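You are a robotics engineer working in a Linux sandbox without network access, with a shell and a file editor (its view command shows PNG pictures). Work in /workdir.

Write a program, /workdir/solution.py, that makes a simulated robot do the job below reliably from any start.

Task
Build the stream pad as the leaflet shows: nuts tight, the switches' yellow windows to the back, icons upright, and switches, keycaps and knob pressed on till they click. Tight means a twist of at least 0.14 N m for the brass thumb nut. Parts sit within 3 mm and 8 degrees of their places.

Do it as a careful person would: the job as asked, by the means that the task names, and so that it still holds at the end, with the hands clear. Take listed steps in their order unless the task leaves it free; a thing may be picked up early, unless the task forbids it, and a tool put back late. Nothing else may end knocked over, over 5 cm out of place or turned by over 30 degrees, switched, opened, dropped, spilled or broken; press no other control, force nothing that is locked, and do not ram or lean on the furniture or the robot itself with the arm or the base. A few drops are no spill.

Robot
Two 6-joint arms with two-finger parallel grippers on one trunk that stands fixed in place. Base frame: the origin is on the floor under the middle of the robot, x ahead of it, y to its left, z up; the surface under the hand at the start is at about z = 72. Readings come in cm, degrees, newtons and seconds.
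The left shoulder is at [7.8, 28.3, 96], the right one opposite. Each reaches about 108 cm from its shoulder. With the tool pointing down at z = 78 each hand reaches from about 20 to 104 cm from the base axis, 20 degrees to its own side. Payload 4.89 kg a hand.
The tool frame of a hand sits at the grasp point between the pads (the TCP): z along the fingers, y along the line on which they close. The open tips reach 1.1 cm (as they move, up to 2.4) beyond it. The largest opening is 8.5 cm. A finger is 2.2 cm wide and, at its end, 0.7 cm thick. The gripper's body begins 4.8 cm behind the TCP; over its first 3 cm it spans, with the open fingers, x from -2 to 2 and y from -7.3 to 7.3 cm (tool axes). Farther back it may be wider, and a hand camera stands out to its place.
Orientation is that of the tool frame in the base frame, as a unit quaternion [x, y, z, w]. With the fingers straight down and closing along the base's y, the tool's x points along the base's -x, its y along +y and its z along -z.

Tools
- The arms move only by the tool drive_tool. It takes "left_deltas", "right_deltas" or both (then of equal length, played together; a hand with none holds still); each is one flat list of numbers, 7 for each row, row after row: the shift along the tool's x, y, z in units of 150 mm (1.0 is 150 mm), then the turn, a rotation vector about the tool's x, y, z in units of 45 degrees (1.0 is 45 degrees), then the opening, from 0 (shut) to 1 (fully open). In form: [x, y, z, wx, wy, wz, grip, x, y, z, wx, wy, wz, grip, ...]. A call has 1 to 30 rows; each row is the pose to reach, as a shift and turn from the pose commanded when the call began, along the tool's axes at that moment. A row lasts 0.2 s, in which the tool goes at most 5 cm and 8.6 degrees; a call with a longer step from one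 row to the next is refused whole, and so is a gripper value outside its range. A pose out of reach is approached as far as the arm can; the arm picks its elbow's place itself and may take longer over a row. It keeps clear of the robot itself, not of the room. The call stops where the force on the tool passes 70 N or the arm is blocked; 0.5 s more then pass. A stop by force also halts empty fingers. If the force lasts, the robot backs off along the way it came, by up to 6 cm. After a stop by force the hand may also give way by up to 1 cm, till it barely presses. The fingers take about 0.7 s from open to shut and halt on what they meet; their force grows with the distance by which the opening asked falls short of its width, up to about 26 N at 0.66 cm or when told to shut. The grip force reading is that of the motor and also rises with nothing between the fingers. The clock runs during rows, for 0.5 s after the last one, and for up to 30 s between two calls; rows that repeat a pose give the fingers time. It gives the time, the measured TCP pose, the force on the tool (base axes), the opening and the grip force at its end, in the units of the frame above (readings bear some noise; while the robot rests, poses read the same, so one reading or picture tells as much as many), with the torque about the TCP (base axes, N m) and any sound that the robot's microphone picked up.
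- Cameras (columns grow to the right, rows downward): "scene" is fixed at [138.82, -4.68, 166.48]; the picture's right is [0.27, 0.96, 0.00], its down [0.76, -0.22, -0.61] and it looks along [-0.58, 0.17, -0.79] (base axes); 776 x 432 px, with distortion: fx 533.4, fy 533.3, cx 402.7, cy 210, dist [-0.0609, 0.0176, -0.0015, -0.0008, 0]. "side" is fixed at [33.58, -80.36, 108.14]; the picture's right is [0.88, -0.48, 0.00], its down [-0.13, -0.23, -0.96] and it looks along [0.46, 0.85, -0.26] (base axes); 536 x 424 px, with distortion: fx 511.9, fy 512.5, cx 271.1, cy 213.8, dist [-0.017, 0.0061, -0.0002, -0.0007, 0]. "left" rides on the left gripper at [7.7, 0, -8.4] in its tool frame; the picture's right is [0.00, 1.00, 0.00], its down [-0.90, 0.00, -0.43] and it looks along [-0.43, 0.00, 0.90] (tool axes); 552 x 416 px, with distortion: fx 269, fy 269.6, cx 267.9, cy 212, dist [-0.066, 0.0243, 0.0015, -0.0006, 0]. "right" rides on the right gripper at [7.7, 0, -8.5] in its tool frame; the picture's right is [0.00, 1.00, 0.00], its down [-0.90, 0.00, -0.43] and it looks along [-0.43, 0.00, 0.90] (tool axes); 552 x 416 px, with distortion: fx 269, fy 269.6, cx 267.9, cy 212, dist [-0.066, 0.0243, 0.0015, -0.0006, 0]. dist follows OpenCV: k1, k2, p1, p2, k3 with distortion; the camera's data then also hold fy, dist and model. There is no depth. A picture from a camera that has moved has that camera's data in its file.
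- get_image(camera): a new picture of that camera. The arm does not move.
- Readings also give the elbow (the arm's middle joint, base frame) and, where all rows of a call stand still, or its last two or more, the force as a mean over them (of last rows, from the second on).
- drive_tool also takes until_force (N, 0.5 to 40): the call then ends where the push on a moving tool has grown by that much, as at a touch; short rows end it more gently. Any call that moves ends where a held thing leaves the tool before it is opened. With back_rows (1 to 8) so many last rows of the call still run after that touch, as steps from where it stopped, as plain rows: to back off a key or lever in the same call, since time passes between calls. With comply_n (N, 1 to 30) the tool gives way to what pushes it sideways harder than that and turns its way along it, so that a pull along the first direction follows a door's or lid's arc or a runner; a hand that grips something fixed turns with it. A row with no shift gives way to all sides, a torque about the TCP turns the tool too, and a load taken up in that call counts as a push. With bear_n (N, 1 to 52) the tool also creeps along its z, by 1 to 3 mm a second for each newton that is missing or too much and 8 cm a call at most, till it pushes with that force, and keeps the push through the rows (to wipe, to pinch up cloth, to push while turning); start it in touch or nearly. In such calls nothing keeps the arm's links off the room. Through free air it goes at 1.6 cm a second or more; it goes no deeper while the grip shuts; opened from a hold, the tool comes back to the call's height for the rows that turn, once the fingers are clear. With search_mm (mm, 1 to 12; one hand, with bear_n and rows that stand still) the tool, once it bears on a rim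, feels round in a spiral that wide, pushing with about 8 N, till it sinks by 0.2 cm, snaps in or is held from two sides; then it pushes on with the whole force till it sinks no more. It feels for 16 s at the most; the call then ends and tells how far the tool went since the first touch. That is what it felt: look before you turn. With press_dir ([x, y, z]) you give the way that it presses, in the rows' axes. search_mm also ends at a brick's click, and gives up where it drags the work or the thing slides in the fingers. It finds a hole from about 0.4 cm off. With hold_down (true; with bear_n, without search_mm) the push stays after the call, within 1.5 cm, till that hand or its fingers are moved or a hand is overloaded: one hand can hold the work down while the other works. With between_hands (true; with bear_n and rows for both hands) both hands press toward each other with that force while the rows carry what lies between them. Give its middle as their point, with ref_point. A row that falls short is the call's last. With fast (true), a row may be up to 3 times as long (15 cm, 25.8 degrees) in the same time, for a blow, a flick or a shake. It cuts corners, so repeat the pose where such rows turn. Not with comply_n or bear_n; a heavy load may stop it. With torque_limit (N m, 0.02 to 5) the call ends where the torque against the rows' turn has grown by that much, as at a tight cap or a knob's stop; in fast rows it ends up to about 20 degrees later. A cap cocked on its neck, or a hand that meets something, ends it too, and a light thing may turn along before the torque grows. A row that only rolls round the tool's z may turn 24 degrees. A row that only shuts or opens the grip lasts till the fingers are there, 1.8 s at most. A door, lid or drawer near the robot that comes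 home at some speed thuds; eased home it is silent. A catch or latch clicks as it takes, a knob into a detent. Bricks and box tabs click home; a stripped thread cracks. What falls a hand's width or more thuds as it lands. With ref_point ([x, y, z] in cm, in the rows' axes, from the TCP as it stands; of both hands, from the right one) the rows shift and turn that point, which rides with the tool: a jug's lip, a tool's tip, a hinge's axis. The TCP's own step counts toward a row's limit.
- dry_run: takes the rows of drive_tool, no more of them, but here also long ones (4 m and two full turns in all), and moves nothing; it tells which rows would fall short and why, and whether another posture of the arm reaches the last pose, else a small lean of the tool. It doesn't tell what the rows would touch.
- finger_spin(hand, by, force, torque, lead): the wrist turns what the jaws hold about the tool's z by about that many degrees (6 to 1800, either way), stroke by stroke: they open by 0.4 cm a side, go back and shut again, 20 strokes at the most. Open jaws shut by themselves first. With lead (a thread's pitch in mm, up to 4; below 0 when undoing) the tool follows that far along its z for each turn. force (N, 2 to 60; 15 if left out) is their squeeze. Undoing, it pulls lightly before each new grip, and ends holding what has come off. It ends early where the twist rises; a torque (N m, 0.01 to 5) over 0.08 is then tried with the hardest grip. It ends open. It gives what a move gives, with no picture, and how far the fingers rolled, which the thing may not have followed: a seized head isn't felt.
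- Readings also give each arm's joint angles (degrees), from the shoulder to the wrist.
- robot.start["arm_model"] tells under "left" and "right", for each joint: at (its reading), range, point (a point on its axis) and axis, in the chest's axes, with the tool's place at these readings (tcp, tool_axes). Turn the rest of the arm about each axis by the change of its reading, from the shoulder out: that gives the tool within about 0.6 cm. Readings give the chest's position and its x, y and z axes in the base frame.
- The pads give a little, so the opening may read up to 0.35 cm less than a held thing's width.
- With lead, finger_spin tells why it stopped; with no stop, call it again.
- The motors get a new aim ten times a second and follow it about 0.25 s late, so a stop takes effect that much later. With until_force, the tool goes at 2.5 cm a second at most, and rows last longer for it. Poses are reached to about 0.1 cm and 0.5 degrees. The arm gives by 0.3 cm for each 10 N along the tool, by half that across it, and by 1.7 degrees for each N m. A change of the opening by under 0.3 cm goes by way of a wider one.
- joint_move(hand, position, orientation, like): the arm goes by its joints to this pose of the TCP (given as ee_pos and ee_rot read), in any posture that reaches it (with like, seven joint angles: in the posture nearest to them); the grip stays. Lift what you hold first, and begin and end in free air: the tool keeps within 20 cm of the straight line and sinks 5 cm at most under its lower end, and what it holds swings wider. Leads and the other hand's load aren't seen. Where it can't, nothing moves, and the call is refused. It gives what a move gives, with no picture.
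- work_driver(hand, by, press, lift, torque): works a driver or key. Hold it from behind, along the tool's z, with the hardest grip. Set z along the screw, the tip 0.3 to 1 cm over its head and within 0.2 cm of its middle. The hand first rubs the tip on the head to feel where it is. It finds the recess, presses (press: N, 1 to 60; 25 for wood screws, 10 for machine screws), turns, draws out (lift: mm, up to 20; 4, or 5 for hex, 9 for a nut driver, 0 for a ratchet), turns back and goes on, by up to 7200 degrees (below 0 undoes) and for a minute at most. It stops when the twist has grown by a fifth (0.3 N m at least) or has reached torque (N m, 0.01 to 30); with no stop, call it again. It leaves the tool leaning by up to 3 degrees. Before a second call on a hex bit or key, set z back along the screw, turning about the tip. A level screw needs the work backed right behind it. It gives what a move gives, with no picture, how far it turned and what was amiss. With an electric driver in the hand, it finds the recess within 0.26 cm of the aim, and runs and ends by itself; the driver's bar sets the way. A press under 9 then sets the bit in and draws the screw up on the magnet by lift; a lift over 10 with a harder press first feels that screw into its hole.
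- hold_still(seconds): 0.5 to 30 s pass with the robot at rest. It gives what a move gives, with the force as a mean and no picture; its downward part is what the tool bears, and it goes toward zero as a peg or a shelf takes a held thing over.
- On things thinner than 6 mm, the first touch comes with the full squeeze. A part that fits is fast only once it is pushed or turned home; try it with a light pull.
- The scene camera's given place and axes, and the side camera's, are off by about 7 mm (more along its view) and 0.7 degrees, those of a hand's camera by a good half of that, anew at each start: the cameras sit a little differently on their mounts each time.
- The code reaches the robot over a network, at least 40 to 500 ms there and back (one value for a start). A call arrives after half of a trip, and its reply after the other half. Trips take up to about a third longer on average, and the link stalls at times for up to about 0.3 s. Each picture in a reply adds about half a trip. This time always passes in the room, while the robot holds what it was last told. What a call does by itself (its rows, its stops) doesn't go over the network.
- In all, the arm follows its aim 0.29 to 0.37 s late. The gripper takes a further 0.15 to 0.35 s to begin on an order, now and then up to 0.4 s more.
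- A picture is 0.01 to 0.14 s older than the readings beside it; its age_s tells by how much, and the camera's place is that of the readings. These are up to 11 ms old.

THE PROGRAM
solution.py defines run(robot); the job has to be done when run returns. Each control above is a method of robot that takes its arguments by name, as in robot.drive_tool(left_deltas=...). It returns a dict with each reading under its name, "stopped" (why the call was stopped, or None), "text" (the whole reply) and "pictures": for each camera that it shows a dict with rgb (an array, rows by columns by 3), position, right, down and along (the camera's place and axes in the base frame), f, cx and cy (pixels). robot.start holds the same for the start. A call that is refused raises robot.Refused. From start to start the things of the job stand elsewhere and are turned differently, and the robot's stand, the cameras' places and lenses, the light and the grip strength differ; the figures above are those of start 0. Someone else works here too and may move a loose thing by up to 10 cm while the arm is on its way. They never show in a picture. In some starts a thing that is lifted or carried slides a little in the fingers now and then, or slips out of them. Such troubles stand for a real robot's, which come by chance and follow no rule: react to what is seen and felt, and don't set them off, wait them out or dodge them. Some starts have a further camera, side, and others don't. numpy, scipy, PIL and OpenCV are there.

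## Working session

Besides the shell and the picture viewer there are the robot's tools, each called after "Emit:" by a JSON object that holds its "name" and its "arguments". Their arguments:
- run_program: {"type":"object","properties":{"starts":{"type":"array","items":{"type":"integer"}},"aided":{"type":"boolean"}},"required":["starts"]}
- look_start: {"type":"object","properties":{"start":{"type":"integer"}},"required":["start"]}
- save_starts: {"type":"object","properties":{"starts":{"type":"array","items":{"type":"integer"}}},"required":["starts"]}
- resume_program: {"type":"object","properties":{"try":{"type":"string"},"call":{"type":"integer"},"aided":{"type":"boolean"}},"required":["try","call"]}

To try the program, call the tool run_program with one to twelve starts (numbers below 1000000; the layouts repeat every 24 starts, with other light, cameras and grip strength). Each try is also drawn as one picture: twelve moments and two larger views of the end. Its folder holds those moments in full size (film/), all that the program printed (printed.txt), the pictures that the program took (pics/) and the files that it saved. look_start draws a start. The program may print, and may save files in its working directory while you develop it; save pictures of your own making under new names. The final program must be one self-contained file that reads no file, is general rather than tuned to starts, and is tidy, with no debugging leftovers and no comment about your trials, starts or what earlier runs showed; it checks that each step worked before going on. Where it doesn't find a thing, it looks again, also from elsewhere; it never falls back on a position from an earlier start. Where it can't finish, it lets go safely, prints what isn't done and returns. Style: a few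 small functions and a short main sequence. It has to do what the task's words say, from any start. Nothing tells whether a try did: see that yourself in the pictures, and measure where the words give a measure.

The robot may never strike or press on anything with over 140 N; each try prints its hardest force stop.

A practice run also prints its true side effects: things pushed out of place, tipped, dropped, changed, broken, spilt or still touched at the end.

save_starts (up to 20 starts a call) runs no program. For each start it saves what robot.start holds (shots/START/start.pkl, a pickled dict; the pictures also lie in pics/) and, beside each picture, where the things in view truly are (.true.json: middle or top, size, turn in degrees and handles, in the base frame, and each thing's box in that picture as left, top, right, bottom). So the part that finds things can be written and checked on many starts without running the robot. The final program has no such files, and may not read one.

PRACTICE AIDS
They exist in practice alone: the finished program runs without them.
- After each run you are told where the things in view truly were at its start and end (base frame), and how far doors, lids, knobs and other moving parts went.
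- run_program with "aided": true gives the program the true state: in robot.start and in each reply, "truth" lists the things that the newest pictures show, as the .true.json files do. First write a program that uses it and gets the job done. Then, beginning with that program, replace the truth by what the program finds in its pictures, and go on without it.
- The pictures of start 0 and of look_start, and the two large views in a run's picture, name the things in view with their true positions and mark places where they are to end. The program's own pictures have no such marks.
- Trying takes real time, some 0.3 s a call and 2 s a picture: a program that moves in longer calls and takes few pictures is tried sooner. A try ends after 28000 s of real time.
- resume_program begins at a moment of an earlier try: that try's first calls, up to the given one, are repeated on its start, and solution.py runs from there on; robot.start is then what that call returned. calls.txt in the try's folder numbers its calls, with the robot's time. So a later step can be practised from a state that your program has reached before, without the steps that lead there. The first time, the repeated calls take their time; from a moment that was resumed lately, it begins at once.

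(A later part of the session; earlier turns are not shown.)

```bash
cd /workdir && cat src/a_base.py src/b_view.py src/c_hand.py
```

```text
"""Builds the stream pad: three layers, two nuts, seven switches, seven keycaps and the knob.

Lengths are in cm and angles in degrees, in the robot's base frame. A pose is a pair (place, axes).
"""
import contextlib
import copy
import itertools
import re

import cv2
import numpy as np
from scipy.optimize import least_squares
from scipy.spatial.transform import Rotation

X, Y, Z = np.eye(3)
DOWN = np.diag([-1.0, 1.0, -1.0])


class Trouble(Exception):
    """A step went wrong in a way that another attempt may mend."""


class Slip(Trouble):
    """The held thing left the fingers."""


class Failure(Exception):
    """The job can't go on."""


def turn(vector):
    """The rotation matrix of a rotation vector in degrees."""
    return Rotation.from_rotvec(vector, degrees=True).as_matrix()


def turn_vector(matrix):
    return Rotation.from_matrix(matrix).as_rotvec(degrees=True)


def unit(v):
    return v / np.maximum(np.linalg.norm(v, axis=-1, keepdims=True), 1e-9)


def wrap(angle):
    return (angle + 180) % 360 - 180


def angle_between(a, b):
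    return np.degrees(np.arccos(np.clip(np.sum(unit(a) * unit(b), axis=-1), -1, 1)))


def swing(a, b):
    """The rotation vector of the shortest turn from direction a to direction b."""
    return unit(np.cross(a, b)) * angle_between(a, b)[..., None]


def heading(axes):
    return np.degrees(np.arctan2(axes[1, 0], axes[0, 0]))


def tool_axes(yaw, pitch=0.0):
    """Fingers down and turned by yaw; a positive pitch points them away from the hand's camera."""
    return turn(yaw * Z) @ turn(-pitch * Y) @ DOWN


def lean_and_yaw(axes):
    lean = swing(-Z, axes[:, 2])
    return lean, heading(turn(-lean) @ axes @ DOWN)


# ---------------------------------------------------------------- the cameras

LENS_PLACE = np.array([7.69, 0, -8.46])
LENS_TILT = 25.5
LENS_AXES = turn(-LENS_TILT * Y) @ turn(90 * Z)


def board_colour(rgb):
    """The colour of the grey work board in a picture; all other colours are told relative to it."""
    pixels = rgb[::3, ::3].reshape(-1, 3) + 1.0
    red, green, blue = pixels.T
    grey = (abs(red / green - 1) < 0.12) & (abs(blue / green - 1.07) < 0.2) & (abs(green - 135) < 62)
    return np.float32(np.median(pixels[grey], axis=0) if grey.sum() > 300 else (125, 127, 135))


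class View:
    """A picture from a hand's camera, perhaps paired with one taken before from the same place.

    All views of a hand share its correction of the camera's mount.
    """

    def __init__(self, picture, mount):
        self.rgb, self.mount, self.before = picture["rgb"], mount, None
        axes = np.c_[picture["right"], picture["down"], picture["along"]]
        self.given = np.array(picture["position"], float), Rotation.from_matrix(axes).as_matrix()
        self.focal = np.array([picture["f"], picture.get("fy", picture["f"])])
        self.centre = np.array([picture["cx"], picture["cy"]])
        self.distortion = np.array(picture.get("dist", np.zeros(5)), float)
        self.grey = board_colour(self.rgb)

    @property
    def pose(self):
        place, axes = self.given
        return place + axes @ self.mount[:3], axes @ turn(self.mount[3:])

    @property
    def tool(self):
        axes = self.given[1] @ LENS_AXES.T
        return self.given[0] - axes @ LENS_PLACE, axes

    def carried(self, was, now):
        """The view as if its camera had gone along with a thing from one pose to another."""
        view, motion = copy.copy(self), now[1] @ was[1].T
        view.given, view.before = (now[0] + motion @ (self.given[0] - was[0]), motion @ self.given[1]), None
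        return view

    def project(self, points):
        place, axes = self.pose
        local = (points - place) @ axes
        x, y = np.moveaxis(local[..., :2] / np.maximum(local[..., 2:], 0.1), -1, 0)
        k1, k2, p1, p2, k3 = self.distortion
        r = np.minimum(x * x + y * y, 3)
        gain = 1 + r * (k1 + r * (k2 + r * k3))
        bent = [x * gain + 2 * p1 * x * y + p2 * (r + 2 * x * x), y * gain + p1 * (r + 2 * y * y) + 2 * p2 * x * y]
        return np.stack(bent, -1) * self.focal + self.centre

    def colours(self, pixels):
        """The colours at a grid of pixel positions."""
        u, v = np.moveaxis(np.float32(pixels), -1, 0)
        return cv2.remap(self.rgb, u.copy(), v.copy(), cv2.INTER_CUBIC, borderMode=cv2.BORDER_REPLICATE) / self.grey


def aim_camera(target, axes, distance):
    """The tool's pose with these axes at which its camera faces the target from that far."""
    return target - axes @ (LENS_PLACE + distance * LENS_AXES[:, 2]), axes


# ---------------------------------------------------------------- the arms

FULL_OPENING = 8.5
LOWEST_FOREARM = 85


def tip_reach(opening):
    """How far the fingertips stand beyond the TCP at this opening."""
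    return np.interp(opening, [0, 1.7, 3.0, 4.2, 5.5, 7.0, 8.5], [2.41, 2.44, 2.35, 2.2, 1.97, 1.6, 1.08])


class Hand:
    """One arm: its kinematics, its moves and its camera."""

    def __init__(self, robot, name):
        self.robot, self.name, self.reply = robot, name, robot.start
        model = robot.start["arm_model"][name]
        point, axis = np.array(model["point"]), np.array(model["axis"])
        self.base = point[0] + robot.start["chest position"]
        self.span = sum(np.linalg.norm(np.cross(point[b] - point[a], axis[1])) for a, b in ((1, 3), (3, 4)))
        self.offset = (point[5] - point[0]) @ axis[1]
        self.wrist = abs((point[6] - point[5]) @ axis[5])
        self.length = abs((model["tcp"] - point[5]) @ axis[6])
        self.mount, self.bias, self.biases = np.zeros(6), np.zeros(3), []
        self.opening, self.load, self.clicks = FULL_OPENING, [], 0

    def look(self):
        """Take a picture. The camera's place also shows by how much the tool's reading is off."""
        view = View(self.robot.get_image(camera=self.name)["pictures"][self.name], self.mount)
        self.biases.append(view.tool[0] - self.read("ee_pos"))
        self.bias = np.median(self.biases[-9:], axis=0)
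        return view

    def read(self, key):
        return np.array(self.reply[f"{self.name}_{key}"])

    @property
    def place(self):
        return self.read("ee_pos") + self.bias

    @property
    def axes(self):
        return Rotation.from_quat(self.read("ee_rot")).as_matrix()

    @property
    def width(self):
        return float(self.read("grip_width"))

    def posture(self, place, axes):
        """Where the forearm ends at a pose, seen from the shoulder, the arm's heading and the wrist's roll."""
        wrist = place - self.length * axes[:, 2] - self.base
        pan = np.arctan2(wrist[1], wrist[0]) - np.arcsin(np.clip(self.offset / np.hypot(*wrist[:2]), -1, 1))
        side = np.array([-np.sin(pan), np.cos(pan), 0])
        link = unit(np.cross(axes[:, 2], side))
        roll = np.arctan2(-link @ axes[:, 1], -link @ axes[:, 0])
        return wrist - self.wrist * link - self.offset * side, np.degrees(pan), np.degrees(roll)

    def reaches(self, place, axes):
        """Whether the arm can take up a pose, with its forearm well above the things on the table."""
        forearm, pan, roll = self.posture(place, axes)
        sideways = abs(axes[:, 2] @ turn(pan * Z)[:, 1])
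        high_enough = self.base[2] + forearm[2] > LOWEST_FOREARM
        return high_enough and np.linalg.norm(forearm) < self.span - 0.6 and abs(roll) < 170 and sideways < 0.88

    def call(self, control, **arguments):
        """Use one of the robot's controls and count the parts heard to snap in or pop out. Returns the reply's text."""
        try:
            self.reply = getattr(self.robot, control)(**arguments)
        except self.robot.Refused as refusal:
            raise Trouble(f"the {self.name} hand refused a move: {refusal}") from None
        text = self.reply["text"]
        heard = " ".join(re.findall(r"heard:.*", text))
        self.clicks += heard.count("snap") - heard.count("pop")
        if self.load and ("left the tool" in text or self.width < 0.5):
            self.load = []
            raise Slip("it slipped out of the fingers")
        return text

    def drive(self, poses, **options):
        """Play poses as rows. Returns why the call ended early, if it did."""
        place, axes = self.place, self.axes
        rows = [np.r_[axes.T @ (p - place) / 15, turn_vector(axes.T @ a) / 45, self.opening / FULL_OPENING]
                for p, a in poses]
        text = self.call("drive_tool", **{self.name + "_deltas": np.ravel(rows).tolist()}, **options)
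        fell_short = "out of reach" in text and np.linalg.norm(self.place - poses[-1][0]) > 1
        return self.reply["stopped"] or ("out of reach" if fell_short else None)

    def line(self, first, last, step=4.2, sweep=7.8):
        """Poses along a straight line; the wrist rolls the way round that its joint allows."""
        (start, start_axes), (place, axes) = first, last
        (lean0, yaw0), (lean1, yaw1) = lean_and_yaw(start_axes), lean_and_yaw(axes)
        (_, pan0, roll0), (_, pan1, roll1) = self.posture(*first), self.posture(*last)
        expected = roll1 - roll0 + pan1 - pan0
        spin = expected + wrap(yaw1 - yaw0 - expected)
        lean = np.linalg.norm(lean1 - lean0)
        count = int(max(np.linalg.norm(place - start) / step, (abs(spin) + lean) / sweep)) + 1
        return [(start + (place - start) * u, turn(lean0 + (lean1 - lean0) * u) @ tool_axes(yaw0 + spin * u))
                for u in np.arange(1, count + 1) / count]

    def move(self, place, axes=None, brisk=False):
        goal = place, self.axes if axes is None else axes
        poses = self.line((self.place, self.axes), goal, *((7, 18) if brisk else ()))
        for first in range(0, len(poses), 30):
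            short = self.drive(poses[first:first + 30], **({"fast": True} if brisk else {}))
            if short:
                raise Trouble(f"{self.name} hand: {short}")

    def rise(self, height):
        self.move(self.place + height * Z)

    def grip(self, opening):
        self.opening = float(np.clip(opening, 0, FULL_OPENING))
        self.drive([(self.place, self.axes)])

    def settle(self, place, axes, within):
        """Move to a pose and take out what the arm misses it by, unless something is in the way."""
        for _ in range(5):
            self.move(place, axes)
            if (abs(place - self.place) < within).all() or np.linalg.norm(self.read("contact_force")) > 3:
                break

    def feel(self, shift, force, step=0.2):
        """Move until something pushes back. Returns whether it did."""
        poses = self.line((self.place, self.axes), (self.place + shift, self.axes), step)
        return bool(self.drive(poses, until_force=force))

    def sink(self, place, force):
        """Go down to a place, unless something pushes back first."""
        for _ in range(3):
            if self.place[2] < place[2] + 0.05 or self.feel(place - self.place, force, 0.1):
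                break

    def search(self, force=10):
        """Feel round for the hole under what the hand holds, and push it in."""
        self.drive([(self.place, self.axes)] * 3, bear_n=force, search_mm=3)

    def let_go(self, gap, height=3):
        self.load = []
        self.grip(self.width + gap)
        if height:
            self.rise(height)
```

```bash
cd /workdir && cat src/d_shapes.py src/e_fit.py src/f_slabs.py
```

```text
# ---------------------------------------------------------------- what the small parts look like

# Each material runs from its colour in shade to its colour in full light, relative to the board's.
MATERIALS = {
    "black": [(0.08, 0.08, 0.08), (0.5, 0.5, 0.47)],
    "graphite": [(0.08, 0.08, 0.08), (0.66, 0.64, 0.58)],
    "ink": [(0.1, 0.1, 0.1), (0.5, 0.47, 0.42), (0.8, 0.65, 0.62)],
    "white": [(1.4, 1.33, 1.27), (2.35, 2.28, 2.15)],
    "housing": [(0.75, 0.74, 0.7), (1.9, 1.87, 1.75)],
    "steel": [(0.55, 0.55, 0.47), (1.0, 0.95, 0.9), (2.3, 2.25, 2.1)],
    "window": [(1.45, 1.05, 0.3), (2.0, 1.55, 0.55), (2.1, 1.75, 1.1), (1.5, 1.2, 0.65)],
    "stem": [(0.8, 0.22, 0.19), (1.2, 0.42, 0.37), (1.35, 0.68, 0.62), (1.6, 0.95, 0.88)],
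    "brass": [(0.35, 0.32, 0.08), (0.6, 0.48, 0.22), (0.7, 0.48, 0.13), (1.1, 0.78, 0.27), (1.9, 1.45, 0.55), (2.2, 2.1, 1.8)],
    "red": [(0.7, 0.2, 0.19), (1.07, 0.32, 0.28), (1.55, 0.55, 0.49), (1.75, 0.75, 0.67)],
    "orange": [(0.9, 0.44, 0.16), (1.25, 0.63, 0.23), (2.1, 1.15, 0.55)],
    "yellow": [(0.9, 0.71, 0.2), (2.15, 1.77, 0.65)],
    "green": [(0.22, 0.5, 0.28), (0.85, 1.65, 0.97)],
    "blue": [(0.23, 0.4, 0.65), (0.38, 0.64, 1.03), (0.72, 1.08, 1.68)],
    "purple": [(0.46, 0.32, 0.6), (1.33, 0.97, 1.66)],
    "pink": [(0.9, 0.51, 0.55), (2.1, 1.33, 1.38)],
}

# The icons' outlines in mm, to the right and upward on an upright keycap.
ICONS = {
    "yellow": [(-4.7, 1), (-3.4, 3.4), (0, 4.3), (3.4, 3.4), (4.7, 1), (3.4, -1.4), (-0.8, -2.4), (-3.8, -4.6), (-3.2, -1.5)],
    "orange": [(0, 5), (4.4, -0.2), (1.7, -0.2), (1.7, -4.7), (-1.7, -4.7), (-1.7, -0.2), (-4.4, -0.2)],
    "red": [(-4.9, 2.8), (1.6, 2.8), (1.8, 0.4), (5, 2.9), (5, -2.9), (1.8, -0.4), (1.6, -2.8), (-4.9, -2.8)],
    "pink": [(0, 3), (2.2, 4.3), (4.4, 3), (4.6, 0.8), (0, -4.7), (-4.6, 0.8), (-4.4, 3), (-2.2, 4.3)],
    "purple": [(-0.4, 5), (4, 2.6), (4, 1.4), (1.1, 1.6), (1.1, -3.4), (-1.3, -5), (-3.7, -3.4), (-3, -1), (-0.4, -0.5)],
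    "blue": [(-4.8, 1.7), (-2, 1.7), (1.7, 4.6), (1.7, 1), (4.3, 2), (4.3, -2), (1.7, -1), (1.7, -4.6), (-2, -1.7), (-4.8, -1.7)],
    "green": [(-3, 4.4), (4.6, 0), (-3, -4.4)],
}


def sphere_points(count):
    k = np.arange(count) + 0.5
    z, angle = 1 - 2 * k / count, k * np.pi * (3 - 5 ** 0.5)
    return np.c_[np.sqrt(1 - z * z) * np.cos(angle), np.sqrt(1 - z * z) * np.sin(angle), z]


DIRECTIONS = np.float32(sphere_points(160))


class Shape:
    """A square or round part as a cloud of surface points about its middle; x is its back and z its top.

    The profile lists (half width, height, material up to here) from the middle of the foot to that of the top.
    A mark is (material, height, outline); a rim is (half width, height, facing up or down) and shows as an edge.
    """

    def __init__(self, square, profile, rims, marks=(), spacing=0.09):
        self.square, self.height, self.rims = square, profile[-1][1], rims
        self.radii, self.levels = np.array([row[:2] for row in profile]).T - [[0], [self.height / 2]]
        steps = list(zip(profile, profile[1:])) + [((r + up * 0.04, z), (r - up * 0.04, z, "edge")) for r, z, up in rims]
        rings = [ring for step in steps for ring in self.rings(*step, spacing)]
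        points, normals, names = (np.concatenate(column) for column in zip(*rings))
        for name, level, outline in marks:
            inside = [cv2.pointPolygonTest(np.float32(outline) / 10, (-y, x), False) > 0 for x, y, _ in points]
            names[inside & (abs(points[:, 2] + self.height / 2 - level) < 0.01) & (names != "edge")] = name
        order = np.random.default_rng(0).permutation(len(points))
        self.points, self.normals = np.float32(points[order]), np.float32(normals[order])
        self.materials, self.material = np.unique(names[order], return_inverse=True)
        ahead = self.points + 0.3 * spacing * unit(self.normals)
        self.seen = ~np.any([self.contains(ahead + d * DIRECTIONS[:, None]) for d in (0.1, 0.25, 0.45, 0.7)], axis=0)

    def rings(self, start, end, spacing):
        """Rings of points on one step of the profile, with normals as long as the area they stand for."""
        (r0, z0, *_), (r1, z1, material) = start, end
        rows = max(round(np.hypot(r1 - r0, z1 - z0) / spacing), 1)
        for share in (np.arange(rows) + 0.5) / rows:
            r, z = r0 + (r1 - r0) * share, z0 + (z1 - z0) * share - self.height / 2
            count = 4 * max(round(2 * r / spacing), 1)
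            angle = (np.arange(count) + 0.5) / count * 2 * np.pi
            facing = np.pi / 2 * (angle // (np.pi / 2) + 1) if self.square else angle
            across = r * (angle % (np.pi / 2) / (np.pi / 4) - 1) * self.square
            out, along = np.c_[np.cos(facing), np.sin(facing)], np.c_[-np.sin(facing), np.cos(facing)]
            share_of_ring = r * (8 if self.square else 2 * np.pi) / count / rows
            yield (np.c_[r * out + across[:, None] * along, np.full(count, z)],
                   np.c_[(z1 - z0) * out, np.full(count, r0 - r1)] * share_of_ring, np.full(count, material, "U8"))

    def half_width(self, level):
        return np.interp(level, self.levels + 1e-6 * np.arange(len(self.levels)), self.radii, left=0, right=0)

    def contains(self, points):
        return np.linalg.norm(points[..., :2], np.inf if self.square else 2, -1) < self.half_width(points[..., 2])


def keycap(colour):
    ink = "ink" if colour in ("yellow", "pink") else "white"
    return Shape(True, [(0, 0, ""), (0.9, 0, colour), (0.76, 0.95, colour), (0, 0.95, colour)],
                 [(0.76, 0.95, 1), (0.9, 0, -1)], [(ink, 0.95, ICONS[colour])])


SHAPES = {
    "switch": Shape(True, [(0, 0, ""), (0.58, 0, "black"), (0.69, 0.2, "black"), (0.69, 0.5, "black"),
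                           (0.78, 0.5, "black"), (0.78, 0.6, "black"), (0.74, 0.6, "black"), (0.68, 1.17, "housing"),
                           (0.17, 1.17, "white"), (0.17, 1.6, "stem"), (0, 1.6, "stem")], [(0.68, 1.17, 1)],
                    [("stem", 1.17, [(-3.6, -2.8), (3.6, -2.8), (3.6, 2.8), (-3.6, 2.8)]),
                     ("window", 1.17, [(-4.8, 3.8), (4.8, 3.8), (4.8, 6.8), (-4.8, 6.8)])]),
    "nut": Shape(False, [(0, 0, ""), (0.65, 0, "brass"), (0.65, 0.5, "brass"), (1.1, 0.5, "brass"),
                         (1.1, 1.4, "brass"), (0, 1.4, "brass")],
                 [(1.07, 1.4, 1), (0.27, 1.4, 1), (0.65, 0, -1), (1.07, 0.5, -1)]),
    "knob": Shape(False, [(0, 0, ""), (0.95, 0, "graphite"), (0.95, 1.6, "graphite"), (0.75, 1.7, "graphite"),
                          (0, 1.7, "steel")], [(0.75, 1.7, 1), (0.3, 0, -1)]),
    **{colour: keycap(colour) for colour in ICONS},
}


# ---------------------------------------------------------------- measuring a part's pose

def tones(colours):
    """Colours as brightness and two tints, scaled so that a distance of one is a visible difference."""
    red, green, blue = np.moveaxis(colours, -1, 0)
    light = (red + green + blue) / 3 + 0.35
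    return np.float32(np.stack([np.log(light) / 0.11, (red - green) / light / 0.085, (blue - green) / light / 0.085], -1))


def likeness(picture, samples):
    """For each pixel, how like the nearest of the sample colours it is, from 0 to 1."""
    picture, samples = tones(picture), tones(np.array(samples))
    squares = (picture ** 2).sum(-1) + np.min((samples ** 2).sum(-1) - 2 * picture @ samples.T, axis=-1)
    return 1 / (1 + squares / 3) ** 3


def shades(material, view, lights=(1,)):
    stops = np.array(MATERIALS[material])
    ramps = [np.linspace(a, b, 7) * light for a, b in zip(stops, stops[1:]) for light in lights]
    return np.minimum(np.concatenate(ramps), 255 / view.grey)


def like_common(picture, samples):
    """For each pixel, how like one of the commonest colours among the samples it is, in light or shade."""
    cv2.setRNGSeed(0)
    _, labels, palette = cv2.kmeans(samples, 8, None, (cv2.TERM_CRITERIA_MAX_ITER, 8, 0), 1, cv2.KMEANS_PP_CENTERS)
    shares = np.minimum(np.bincount(labels.ravel(), minlength=8) / len(samples) * 10, 1)
    return np.max([share * likeness(picture, np.outer((0.7, 0.85, 1), colour))
                   for share, colour in zip(shares, palette)], axis=0)


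def like_before(picture, before, slack):
    """For each pixel, how like the bare board it is, or like what was within so many pixels of it before."""
    now, then, window = tones(picture), tones(before), np.ones((2 * slack + 1,) * 2)
    squares = ((now - np.clip(now, cv2.erode(then, window) - (2, 0, 0), cv2.dilate(then, window))) ** 2).sum(-1)
    return np.maximum(1 / (1 + squares / 3) ** 3, likeness(picture, np.outer(np.arange(0.7, 1.2, 0.1), (1, 1, 1))))


class Sight:
    """The patch of a view round a point, and how much each of its pixels speaks for each material."""
    HALF, PIXEL = 2.9, 0.04

    def __init__(self, view, middle, shaded=False):
        self.view, self.eye, self.lights = view, view.pose[0], (1, 0.7, 0.45) if shaded or view.before else (1,)
        self.range, ahead = np.linalg.norm(middle - self.eye), unit(middle - self.eye)
        down = unit(np.cross(ahead, view.pose[1][:, 0]))
        self.axes = np.c_[np.cross(down, ahead), down, ahead]
        ticks = np.arange(-self.HALF, self.HALF + 0.01, self.PIXEL)
        grid = np.stack(np.meshgrid(ticks, ticks), -1)
        points, self.radius = middle + grid @ self.axes.T[:2], np.linalg.norm(grid, axis=-1)
        self.colours = view.colours(view.project(points))
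        if view.before:
            self.ground = like_before(self.colours, view.before.colours(view.before.project(points)), 1)
        else:
            self.ground = like_common(self.colours, self.colours[::3, ::3][abs(self.radius[::3, ::3] - 2.35) < 0.55])
        slopes = np.array(np.gradient(cv2.GaussianBlur(tones(self.colours), (0, 0), 1), axis=(0, 1)))
        slope, inner = np.linalg.norm(slopes, axis=(0, 3)), (slopes[1] + 1j * slopes[0])[self.radius < 0.6, 0]
        self.stripes = -np.mean(unit(inner[:, None]) ** 2)
        usual = cv2.GaussianBlur(slope, (0, 0), 4)
        self.edges = 4 * (slope - usual) / (usual + 0.3)
        self.maps = {}

    def evidence(self, shape):
        if shape not in self.maps:
            likes = {name: likeness(self.colours, shades(name, self.view, self.lights))
                     for name in shape.materials if name != "edge"}
            likeliest = np.max([self.ground, *likes.values()], axis=0) + 0.03
            votes = [(likes[name] - self.ground) / likeliest if name in likes else self.edges for name in shape.materials]
            self.maps[shape] = np.float32([cv2.GaussianBlur(vote, (0, 0), 0.9) for vote in votes])
        return self.maps[shape]

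    def score(self, shape, places, turns, count=None):
        """The area in square cm over which the picture agrees with each pose, less that where it doesn't.

        The knob's counts for more if its ribs run along the stripes in the middle of the sight.
        """
        points, normals, maps = shape.points[:count], shape.normals[:count], self.evidence(shape)
        toward = np.float32(unit(((self.eye - places)[:, None] @ turns)[:, 0]))
        areas = np.maximum(toward @ normals.T, 0) * shape.seen[np.argmax(toward @ DIRECTIONS.T, 1), :count]
        local = np.float32(self.axes.T @ turns) @ points.T + np.float32((places - self.eye) @ self.axes)[..., None]
        scale = np.float32(self.range) / local[:, 2]
        u, v = (np.clip((local[:, k] * scale + self.HALF) / self.PIXEL + 0.5, 0, len(maps[0]) - 1).astype(np.int32)
                for k in (0, 1))
        votes = maps[shape.material[:count], v, u]
        along = turns[:, :, 2] @ (self.axes[:, 0] - 1j * self.axes[:, 1])
        ribs = (self.stripes * along ** 2).real * (shape is SHAPES["knob"])
        return (votes * areas * scale ** 2).sum(1) * len(shape.points) / len(points) * (1 + 0.7 * ribs)


def total_score(sights, shape, places, turns, count=None):
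    return np.mean([sight.score(shape, places, turns, count) for sight in sights], axis=0)


def climb(sights, shape, places, turns, steps, shifts=(X, Y, Z), spins=(X, Y, Z), count=None, brood=24):
    """Improve each pose by ever smaller random steps along the given shifts and about the given axes."""
    rng = np.random.default_rng(0)
    for step in steps:
        shift = rng.normal(size=(len(places), brood, len(shifts))) @ shifts * step
        spin = rng.normal(size=(len(places), brood, len(spins))) @ spins * step * 70
        shift[:, 0] = spin[:, 0] = 0
        tried = (places[:, None] + shift).reshape(-1, 3), turn(spin.reshape(-1, 3)) @ turns.repeat(brood, 0)
        scores = total_score(sights, shape, *tried, count).reshape(-1, brood)
        weights = np.exp(-np.argsort(np.argsort(-scores), 1) / (0.12 * brood))[..., None]
        weights /= weights.sum(1, keepdims=True)
        places, turns = places + (weights * shift).sum(1), turn((weights * spin).sum(1)) @ turns
    scores = total_score(sights, shape, places, turns, count)
    order = np.argsort(-scores)
    return scores[order], places[order], turns[order]


def best_quarter(sights, shape, places, turns):
    """The poses, each turned about its own z by the number of right angles that fits best."""
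    turns = turns[:, None] @ turn(np.outer((0, 90, 180, 270), Z))
    scores = total_score(sights, shape, places.repeat(4, 0), turns.reshape(-1, 3, 3)).reshape(-1, 4)
    return places, turns[np.arange(len(places)), scores.argmax(1)]


def fit_upright(sights, shape, middle):
    """The score and the pose that best explain the sights if the part stands upright at that height."""
    turns = turn(np.outer(np.arange(0, 90, 15), Z))
    places = np.tile(middle, (len(turns), 1))
    _, places, turns = climb(sights, shape, places, turns, np.geomspace(0.3, 0.08, 6), (X, Y), (Z,), 400)
    poses = best_quarter(sights, shape, places[:3], turns[:3])
    return [column[0] for column in climb(sights, shape, *poses, np.geomspace(0.08, 0.015, 8), (X, Y), (Z,))]


def fit_pose(sights, shape, middle, shifts=(X, Y, Z)):
    """The score and the pose that best explain the sights, however the part lies."""
    tops = turn(swing(Z, np.r_[[Z], sphere_points(60)]))
    turns = tops[:, None] @ turn(np.outer(np.arange(0, 360, 22.5) if shape.square else [0], Z))
    places = np.tile(middle, (len(tops), 1))
    scores = total_score(sights, shape, places.repeat(turns.shape[1], 0), turns.reshape(-1, 3, 3), 300)
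    turns = turns[np.arange(len(tops)), scores.reshape(len(tops), -1).argmax(1)]
    _, places, turns = climb(sights, shape, places, turns, np.geomspace(0.25, 0.1, 6), shifts, count=300)
    poses = best_quarter(sights, shape, places[:16], turns[:16])
    _, places, turns = climb(sights, shape, *poses, np.geomspace(0.1, 0.05, 5), shifts)
    poses = best_quarter(sights, shape, places[:3], turns[:3])
    return [column[0] for column in climb(sights, shape, *poses, np.geomspace(0.05, 0.015, 8), shifts)]


# ---------------------------------------------------------------- measuring the flat things

class Slab:
    """A flat, oblong thing, posed by the middle of its top. A hole or rim is (x, y, height, half width, is round)."""

    def __init__(self, size, rise, colour, holes=(), ground=(1, 1, 1)):
        self.half, self.thickness, self.rise = np.array(size[:2]) / 2, size[2], rise
        self.colour, self.ground, self.holes = colour, ground, list(holes)
        self.points, self.directions = self.edges()

    def template(self, step):
        x, y = np.meshgrid(*(ticks(half + 1, step) for half in self.half), indexing="ij")
        image = np.where(((abs(x) < self.half[0]) & (abs(y) < self.half[1]))[..., None], self.colour, self.ground)
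        for hx, hy, _, half, _ in self.holes:
            image[np.maximum(abs(x - hx), abs(y - hy)) < half] = 0.3
        for slab, (bx, by) in BERTHS.items() if self is BOARD else ():
            image[(abs(x - bx) < slab.half[0]) & (abs(y - by) < slab.half[1])] = slab.colour
        return cv2.GaussianBlur(np.float32(image), (0, 0), 0.7)

    def edges(self):
        """Points on the outline and on the rims, and the edge's direction at each."""
        rows = []
        for *middle, half, is_round in [(0, 0, 0, self.half, False)] + self.holes:
            half = np.r_[half * np.ones(2), 0]
            for out, along in turn(np.outer(np.arange(0, 360, 30 if is_round else 90), Z)).transpose(0, 2, 1)[:, :2]:
                spots = [0] if is_round else ticks(abs(along) @ half - 0.25, 0.25)
                rows += [np.r_[middle + out * half + along * spot, along] for spot in spots]
        return np.hsplit(np.array(rows), 2)


def ticks(half, step):
    return np.arange(-(half // step), half // step + 1) * step


KEYS = [(x, y) for x in (1.2, -1.2) for y in (-3.6, -1.2, 1.2, 3.6)]
STUDS = [(0, 7), (0, -7)]
STUD_HOLES = [(*stud, 0, 0.29, True) for stud in STUDS]
KEY_HOLES = [(*key, 0, 0.71, False) for key in KEYS]
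TABLE_COLOUR = (0.62, 0.78, 0.6)
BOARD = Slab((32, 76, 0.9), 0, (1, 1, 1), ground=TABLE_COLOUR)
CASE = Slab((6.95, 17.3, 1.6), 1.6, (0.35, 0.65, 1.2))
HOLDER = Slab((7.2, 14.4, 1.18), 1.18, (1.7, 1.65, 1.5), [(1.5 * x, 1.5 * y, 0, 0.72, False) for x, y in KEYS])
TRAY = Slab((18, 15, 3.5), 2.6, (1.7, 1.4, 0.4), ground=TABLE_COLOUR)
CIRCUIT = Slab((5.4, 16, 0.16), 1.14, (0.65, 1.05, 0.72), STUD_HOLES)
FOAM = Slab((5.4, 16, 0.33), 1.33, (0.48, 0.48, 0.46), STUD_HOLES + [(*key, 0, 0.88, False) for key in KEYS])
PLATE = Slab((5.4, 16, 0.15), 1.15, (1.4, 1.38, 1.3), STUD_HOLES + [(*KEYS[0], 0, 0.4, True)] + KEY_HOLES[1:])
LAYERS = (CIRCUIT, FOAM, PLATE)
# Where things belong on the work board.
BERTHS = {CASE: (-4.5, 0), HOLDER: (5.5, -30), TRAY: (-4, -52), CIRCUIT: (-9, 28), FOAM: (0, 28), PLATE: (9, 28)}
CLEAR_ROWS = 245


def plan_view(views, middle, half, step):
    """The level plane round a point, pieced together from the views; rows run along x and columns along y."""
    x, y = np.meshgrid(ticks(half[0], step), ticks(half[1], step), indexing="ij")
    points = middle + np.stack([x, y, 0 * x], -1)
    pixels = [view.project(points) for view in views]
    nearest = np.argmin([abs(p[..., 1] - CLEAR_ROWS / 2 - 10) for p in pixels], axis=0)
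    return sum(view.colours(p) * (nearest == k)[..., None] for k, (view, p) in enumerate(zip(views, pixels)))


def blueness(colours):
    return np.float32(np.clip((colours[..., 2] - colours[..., 0]) / (colours.mean(-1) + 0.01), 0, 1.2))


def spot(views, slab, middle, half, step=0.2, yaws=range(-24, 25, 3)):
    """Search round a point for a slab; the case is told by its blue rim alone. Returns the match and the pose."""
    image, template = map(blueness if slab is CASE else tones, (plan_view(views, middle, half, step), slab.template(step)))
    measure = cv2.TM_CCOEFF if slab is CASE else cv2.TM_CCOEFF_NORMED
    if slab is CASE:
        template -= 0.6 * cv2.erode(template, np.ones((round(1.7 / step),) * 2))
    centre, best = (np.array(image.shape[:2]) - 1) / 2, (-1, None)
    for yaw in yaws:
        spin = cv2.getRotationMatrix2D(centre[::-1], -yaw, 1)
        turned = cv2.warpAffine(image, spin, image.shape[1::-1], borderMode=cv2.BORDER_REPLICATE)
        _, match, _, corner = cv2.minMaxLoc(cv2.matchTemplate(turned, template, measure))
        if match > best[0]:
            offset = (corner[::-1] + (np.array(template.shape[:2]) - 1) / 2 - centre) * step
            best = match, (middle + turn(yaw * Z) @ np.r_[offset, 0], turn(yaw * Z))
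    return best


def find_edges(view, slab, pose, reach):
    """Which of the slab's edge points show near where the pose puts them, their pixels and the edges' normals."""
    points, directions = slab.points, slab.directions
    pixels = view.project(pose[0] + points @ pose[1].T)
    along = unit(view.project(pose[0] + (points + 0.01 * directions) @ pose[1].T) - pixels)
    across, offsets = along[:, ::-1] * (1, -1), ticks(reach + 1, 0.25)
    strips = sum(view.colours((pixels + k * along)[:, None] + offsets[:, None] * across[:, None]) for k in (-1, 0, 1))
    if slab is CASE:
        change = 0.7 * (blueness(strips[:, 6:]) - blueness(strips[:, :-6]))
    else:
        change = np.linalg.norm(strips[:, 6:] - strips[:, :-6], axis=2) / 3
    peak = np.clip(change.argmax(1), 1, change.shape[1] - 2)
    before, top, after = (change[np.arange(len(peak)), peak + k] for k in (-1, 0, 1))
    found = pixels + across * (offsets[peak + 3] + (before - after) / (before - 2 * top + after - 1e-6) / 8)[:, None]
    good = (top > 0.13) & (top >= before) & (top >= after) & (abs(pixels - view.centre) < view.centre - 12).all(1)
    return view, points[good], directions[good], found[good], across[good]


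def edge_misses(edges, pose):
    return np.concatenate([np.sum((view.project(pose[0] + points @ pose[1].T) - found) * across, 1)
                           for view, points, _, found, across in edges])


def moved(pose, values, shifts, spins):
    return pose[0] + values[:len(shifts)] @ shifts, turn(values[len(shifts):] @ spins) @ pose[1]


def refine(views, slab, pose, shifts=(X, Y), spins=(Z,), reaches=(5, 3, 1.5)):
    """Fit a slab's pose to its edges. Returns the share of those along and across found in place, and the pose."""
    for reach in reaches:
        edges = [find_edges(view, slab, pose, reach) for view in views]
        fit = least_squares(lambda v: np.r_[edge_misses(edges, moved(pose, v, shifts, spins)), 0.1 * v],
                            np.zeros(len(shifts) + len(spins)), loss="cauchy", f_scale=reach / 4)
        pose = moved(pose, fit.x, shifts, spins)
    in_place = np.concatenate([edge[2] for edge in edges])[abs(edge_misses(edges, pose)) < 0.7]
    shares = (in_place ** 2).sum(0)[:2] / (slab.directions ** 2).sum(0)[:2] / len(views)
    return np.sqrt(shares.prod()), pose


def has_colour(views, slab, pose):
    """Whether much of the slab's border at that pose looks more like it than like any other piece of the pad."""
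    border = np.array([(side * (slab.half[0] - 0.35), y, 0) for side in (-1, 1) for y in range(-7, 8)])
    seen = tones(np.concatenate([view.colours(view.project(pose[0] + border @ pose[1].T)[None]) for view in views]))
    pieces = (CASE, *LAYERS)
    nearest = np.argmin([np.linalg.norm(seen - tones(np.array(piece.colour)), axis=-1) for piece in pieces], axis=0)
    return np.mean(nearest == pieces.index(slab)) > 0.3


def fit_slab(views, slab, pose, reaches=(5, 3, 1.5)):
    """Like refine. A layer may also turn out to lie higher or aslant; a slab of the wrong colour counts for nothing."""
    share, pose = refine(views, slab, pose, reaches=reaches)
    if slab is not CASE:
        free = refine(views, slab, pose, (X, Y, Z), (X, Y, Z), reaches)
        share, pose = free if free[0] > 1.1 * share + 0.08 else (share, pose)
    return share * has_colour(views, slab, pose), pose


def search_slab(views, slab, middle, level):
    """Yields fits of a slab that has been moved or dropped round a point."""
    for height in [middle[2]] if slab is CASE else level + np.array([0.2, 1.3, 2.5, 3.6]):
        _, (place, axes) = spot(views, slab, np.r_[middle[:2], height], (22, 22), 0.25, range(-60, 61, 5))
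        for slope in [0] if slab is CASE else (0, -12, 12):
            yield fit_slab(views, slab, (place, axes @ turn(slope * X)), (10, 6, 3, 1.5))


def fit_mount(views, slab, pose):
    """Correct the camera's mount so that all views agree on the slab. Returns the median miss and the slab's pose."""
    mount = views[0].mount
    poses = [refine([view], slab, spot([view], slab, pose[0], slab.half + 3.5, 0.12)[1])[1] for view in views]
    for _ in range(3):
        edges = [find_edges(view, slab, seen, 1.5) for view, seen in zip(views, poses)]

        def all_misses(values):
            mount[:] = values[:6]
            return np.r_[edge_misses(edges, moved(pose, values[6:], np.eye(3), [Z])), 2 * mount]

        fit = least_squares(all_misses, np.r_[mount, np.zeros(4)], loss="soft_l1", f_scale=0.3)
        mount[:], pose = fit.x[:6], moved(pose, fit.x[6:], np.eye(3), [Z])
        poses = [pose] * len(views)
    return np.median(abs(fit.fun)), pose
```

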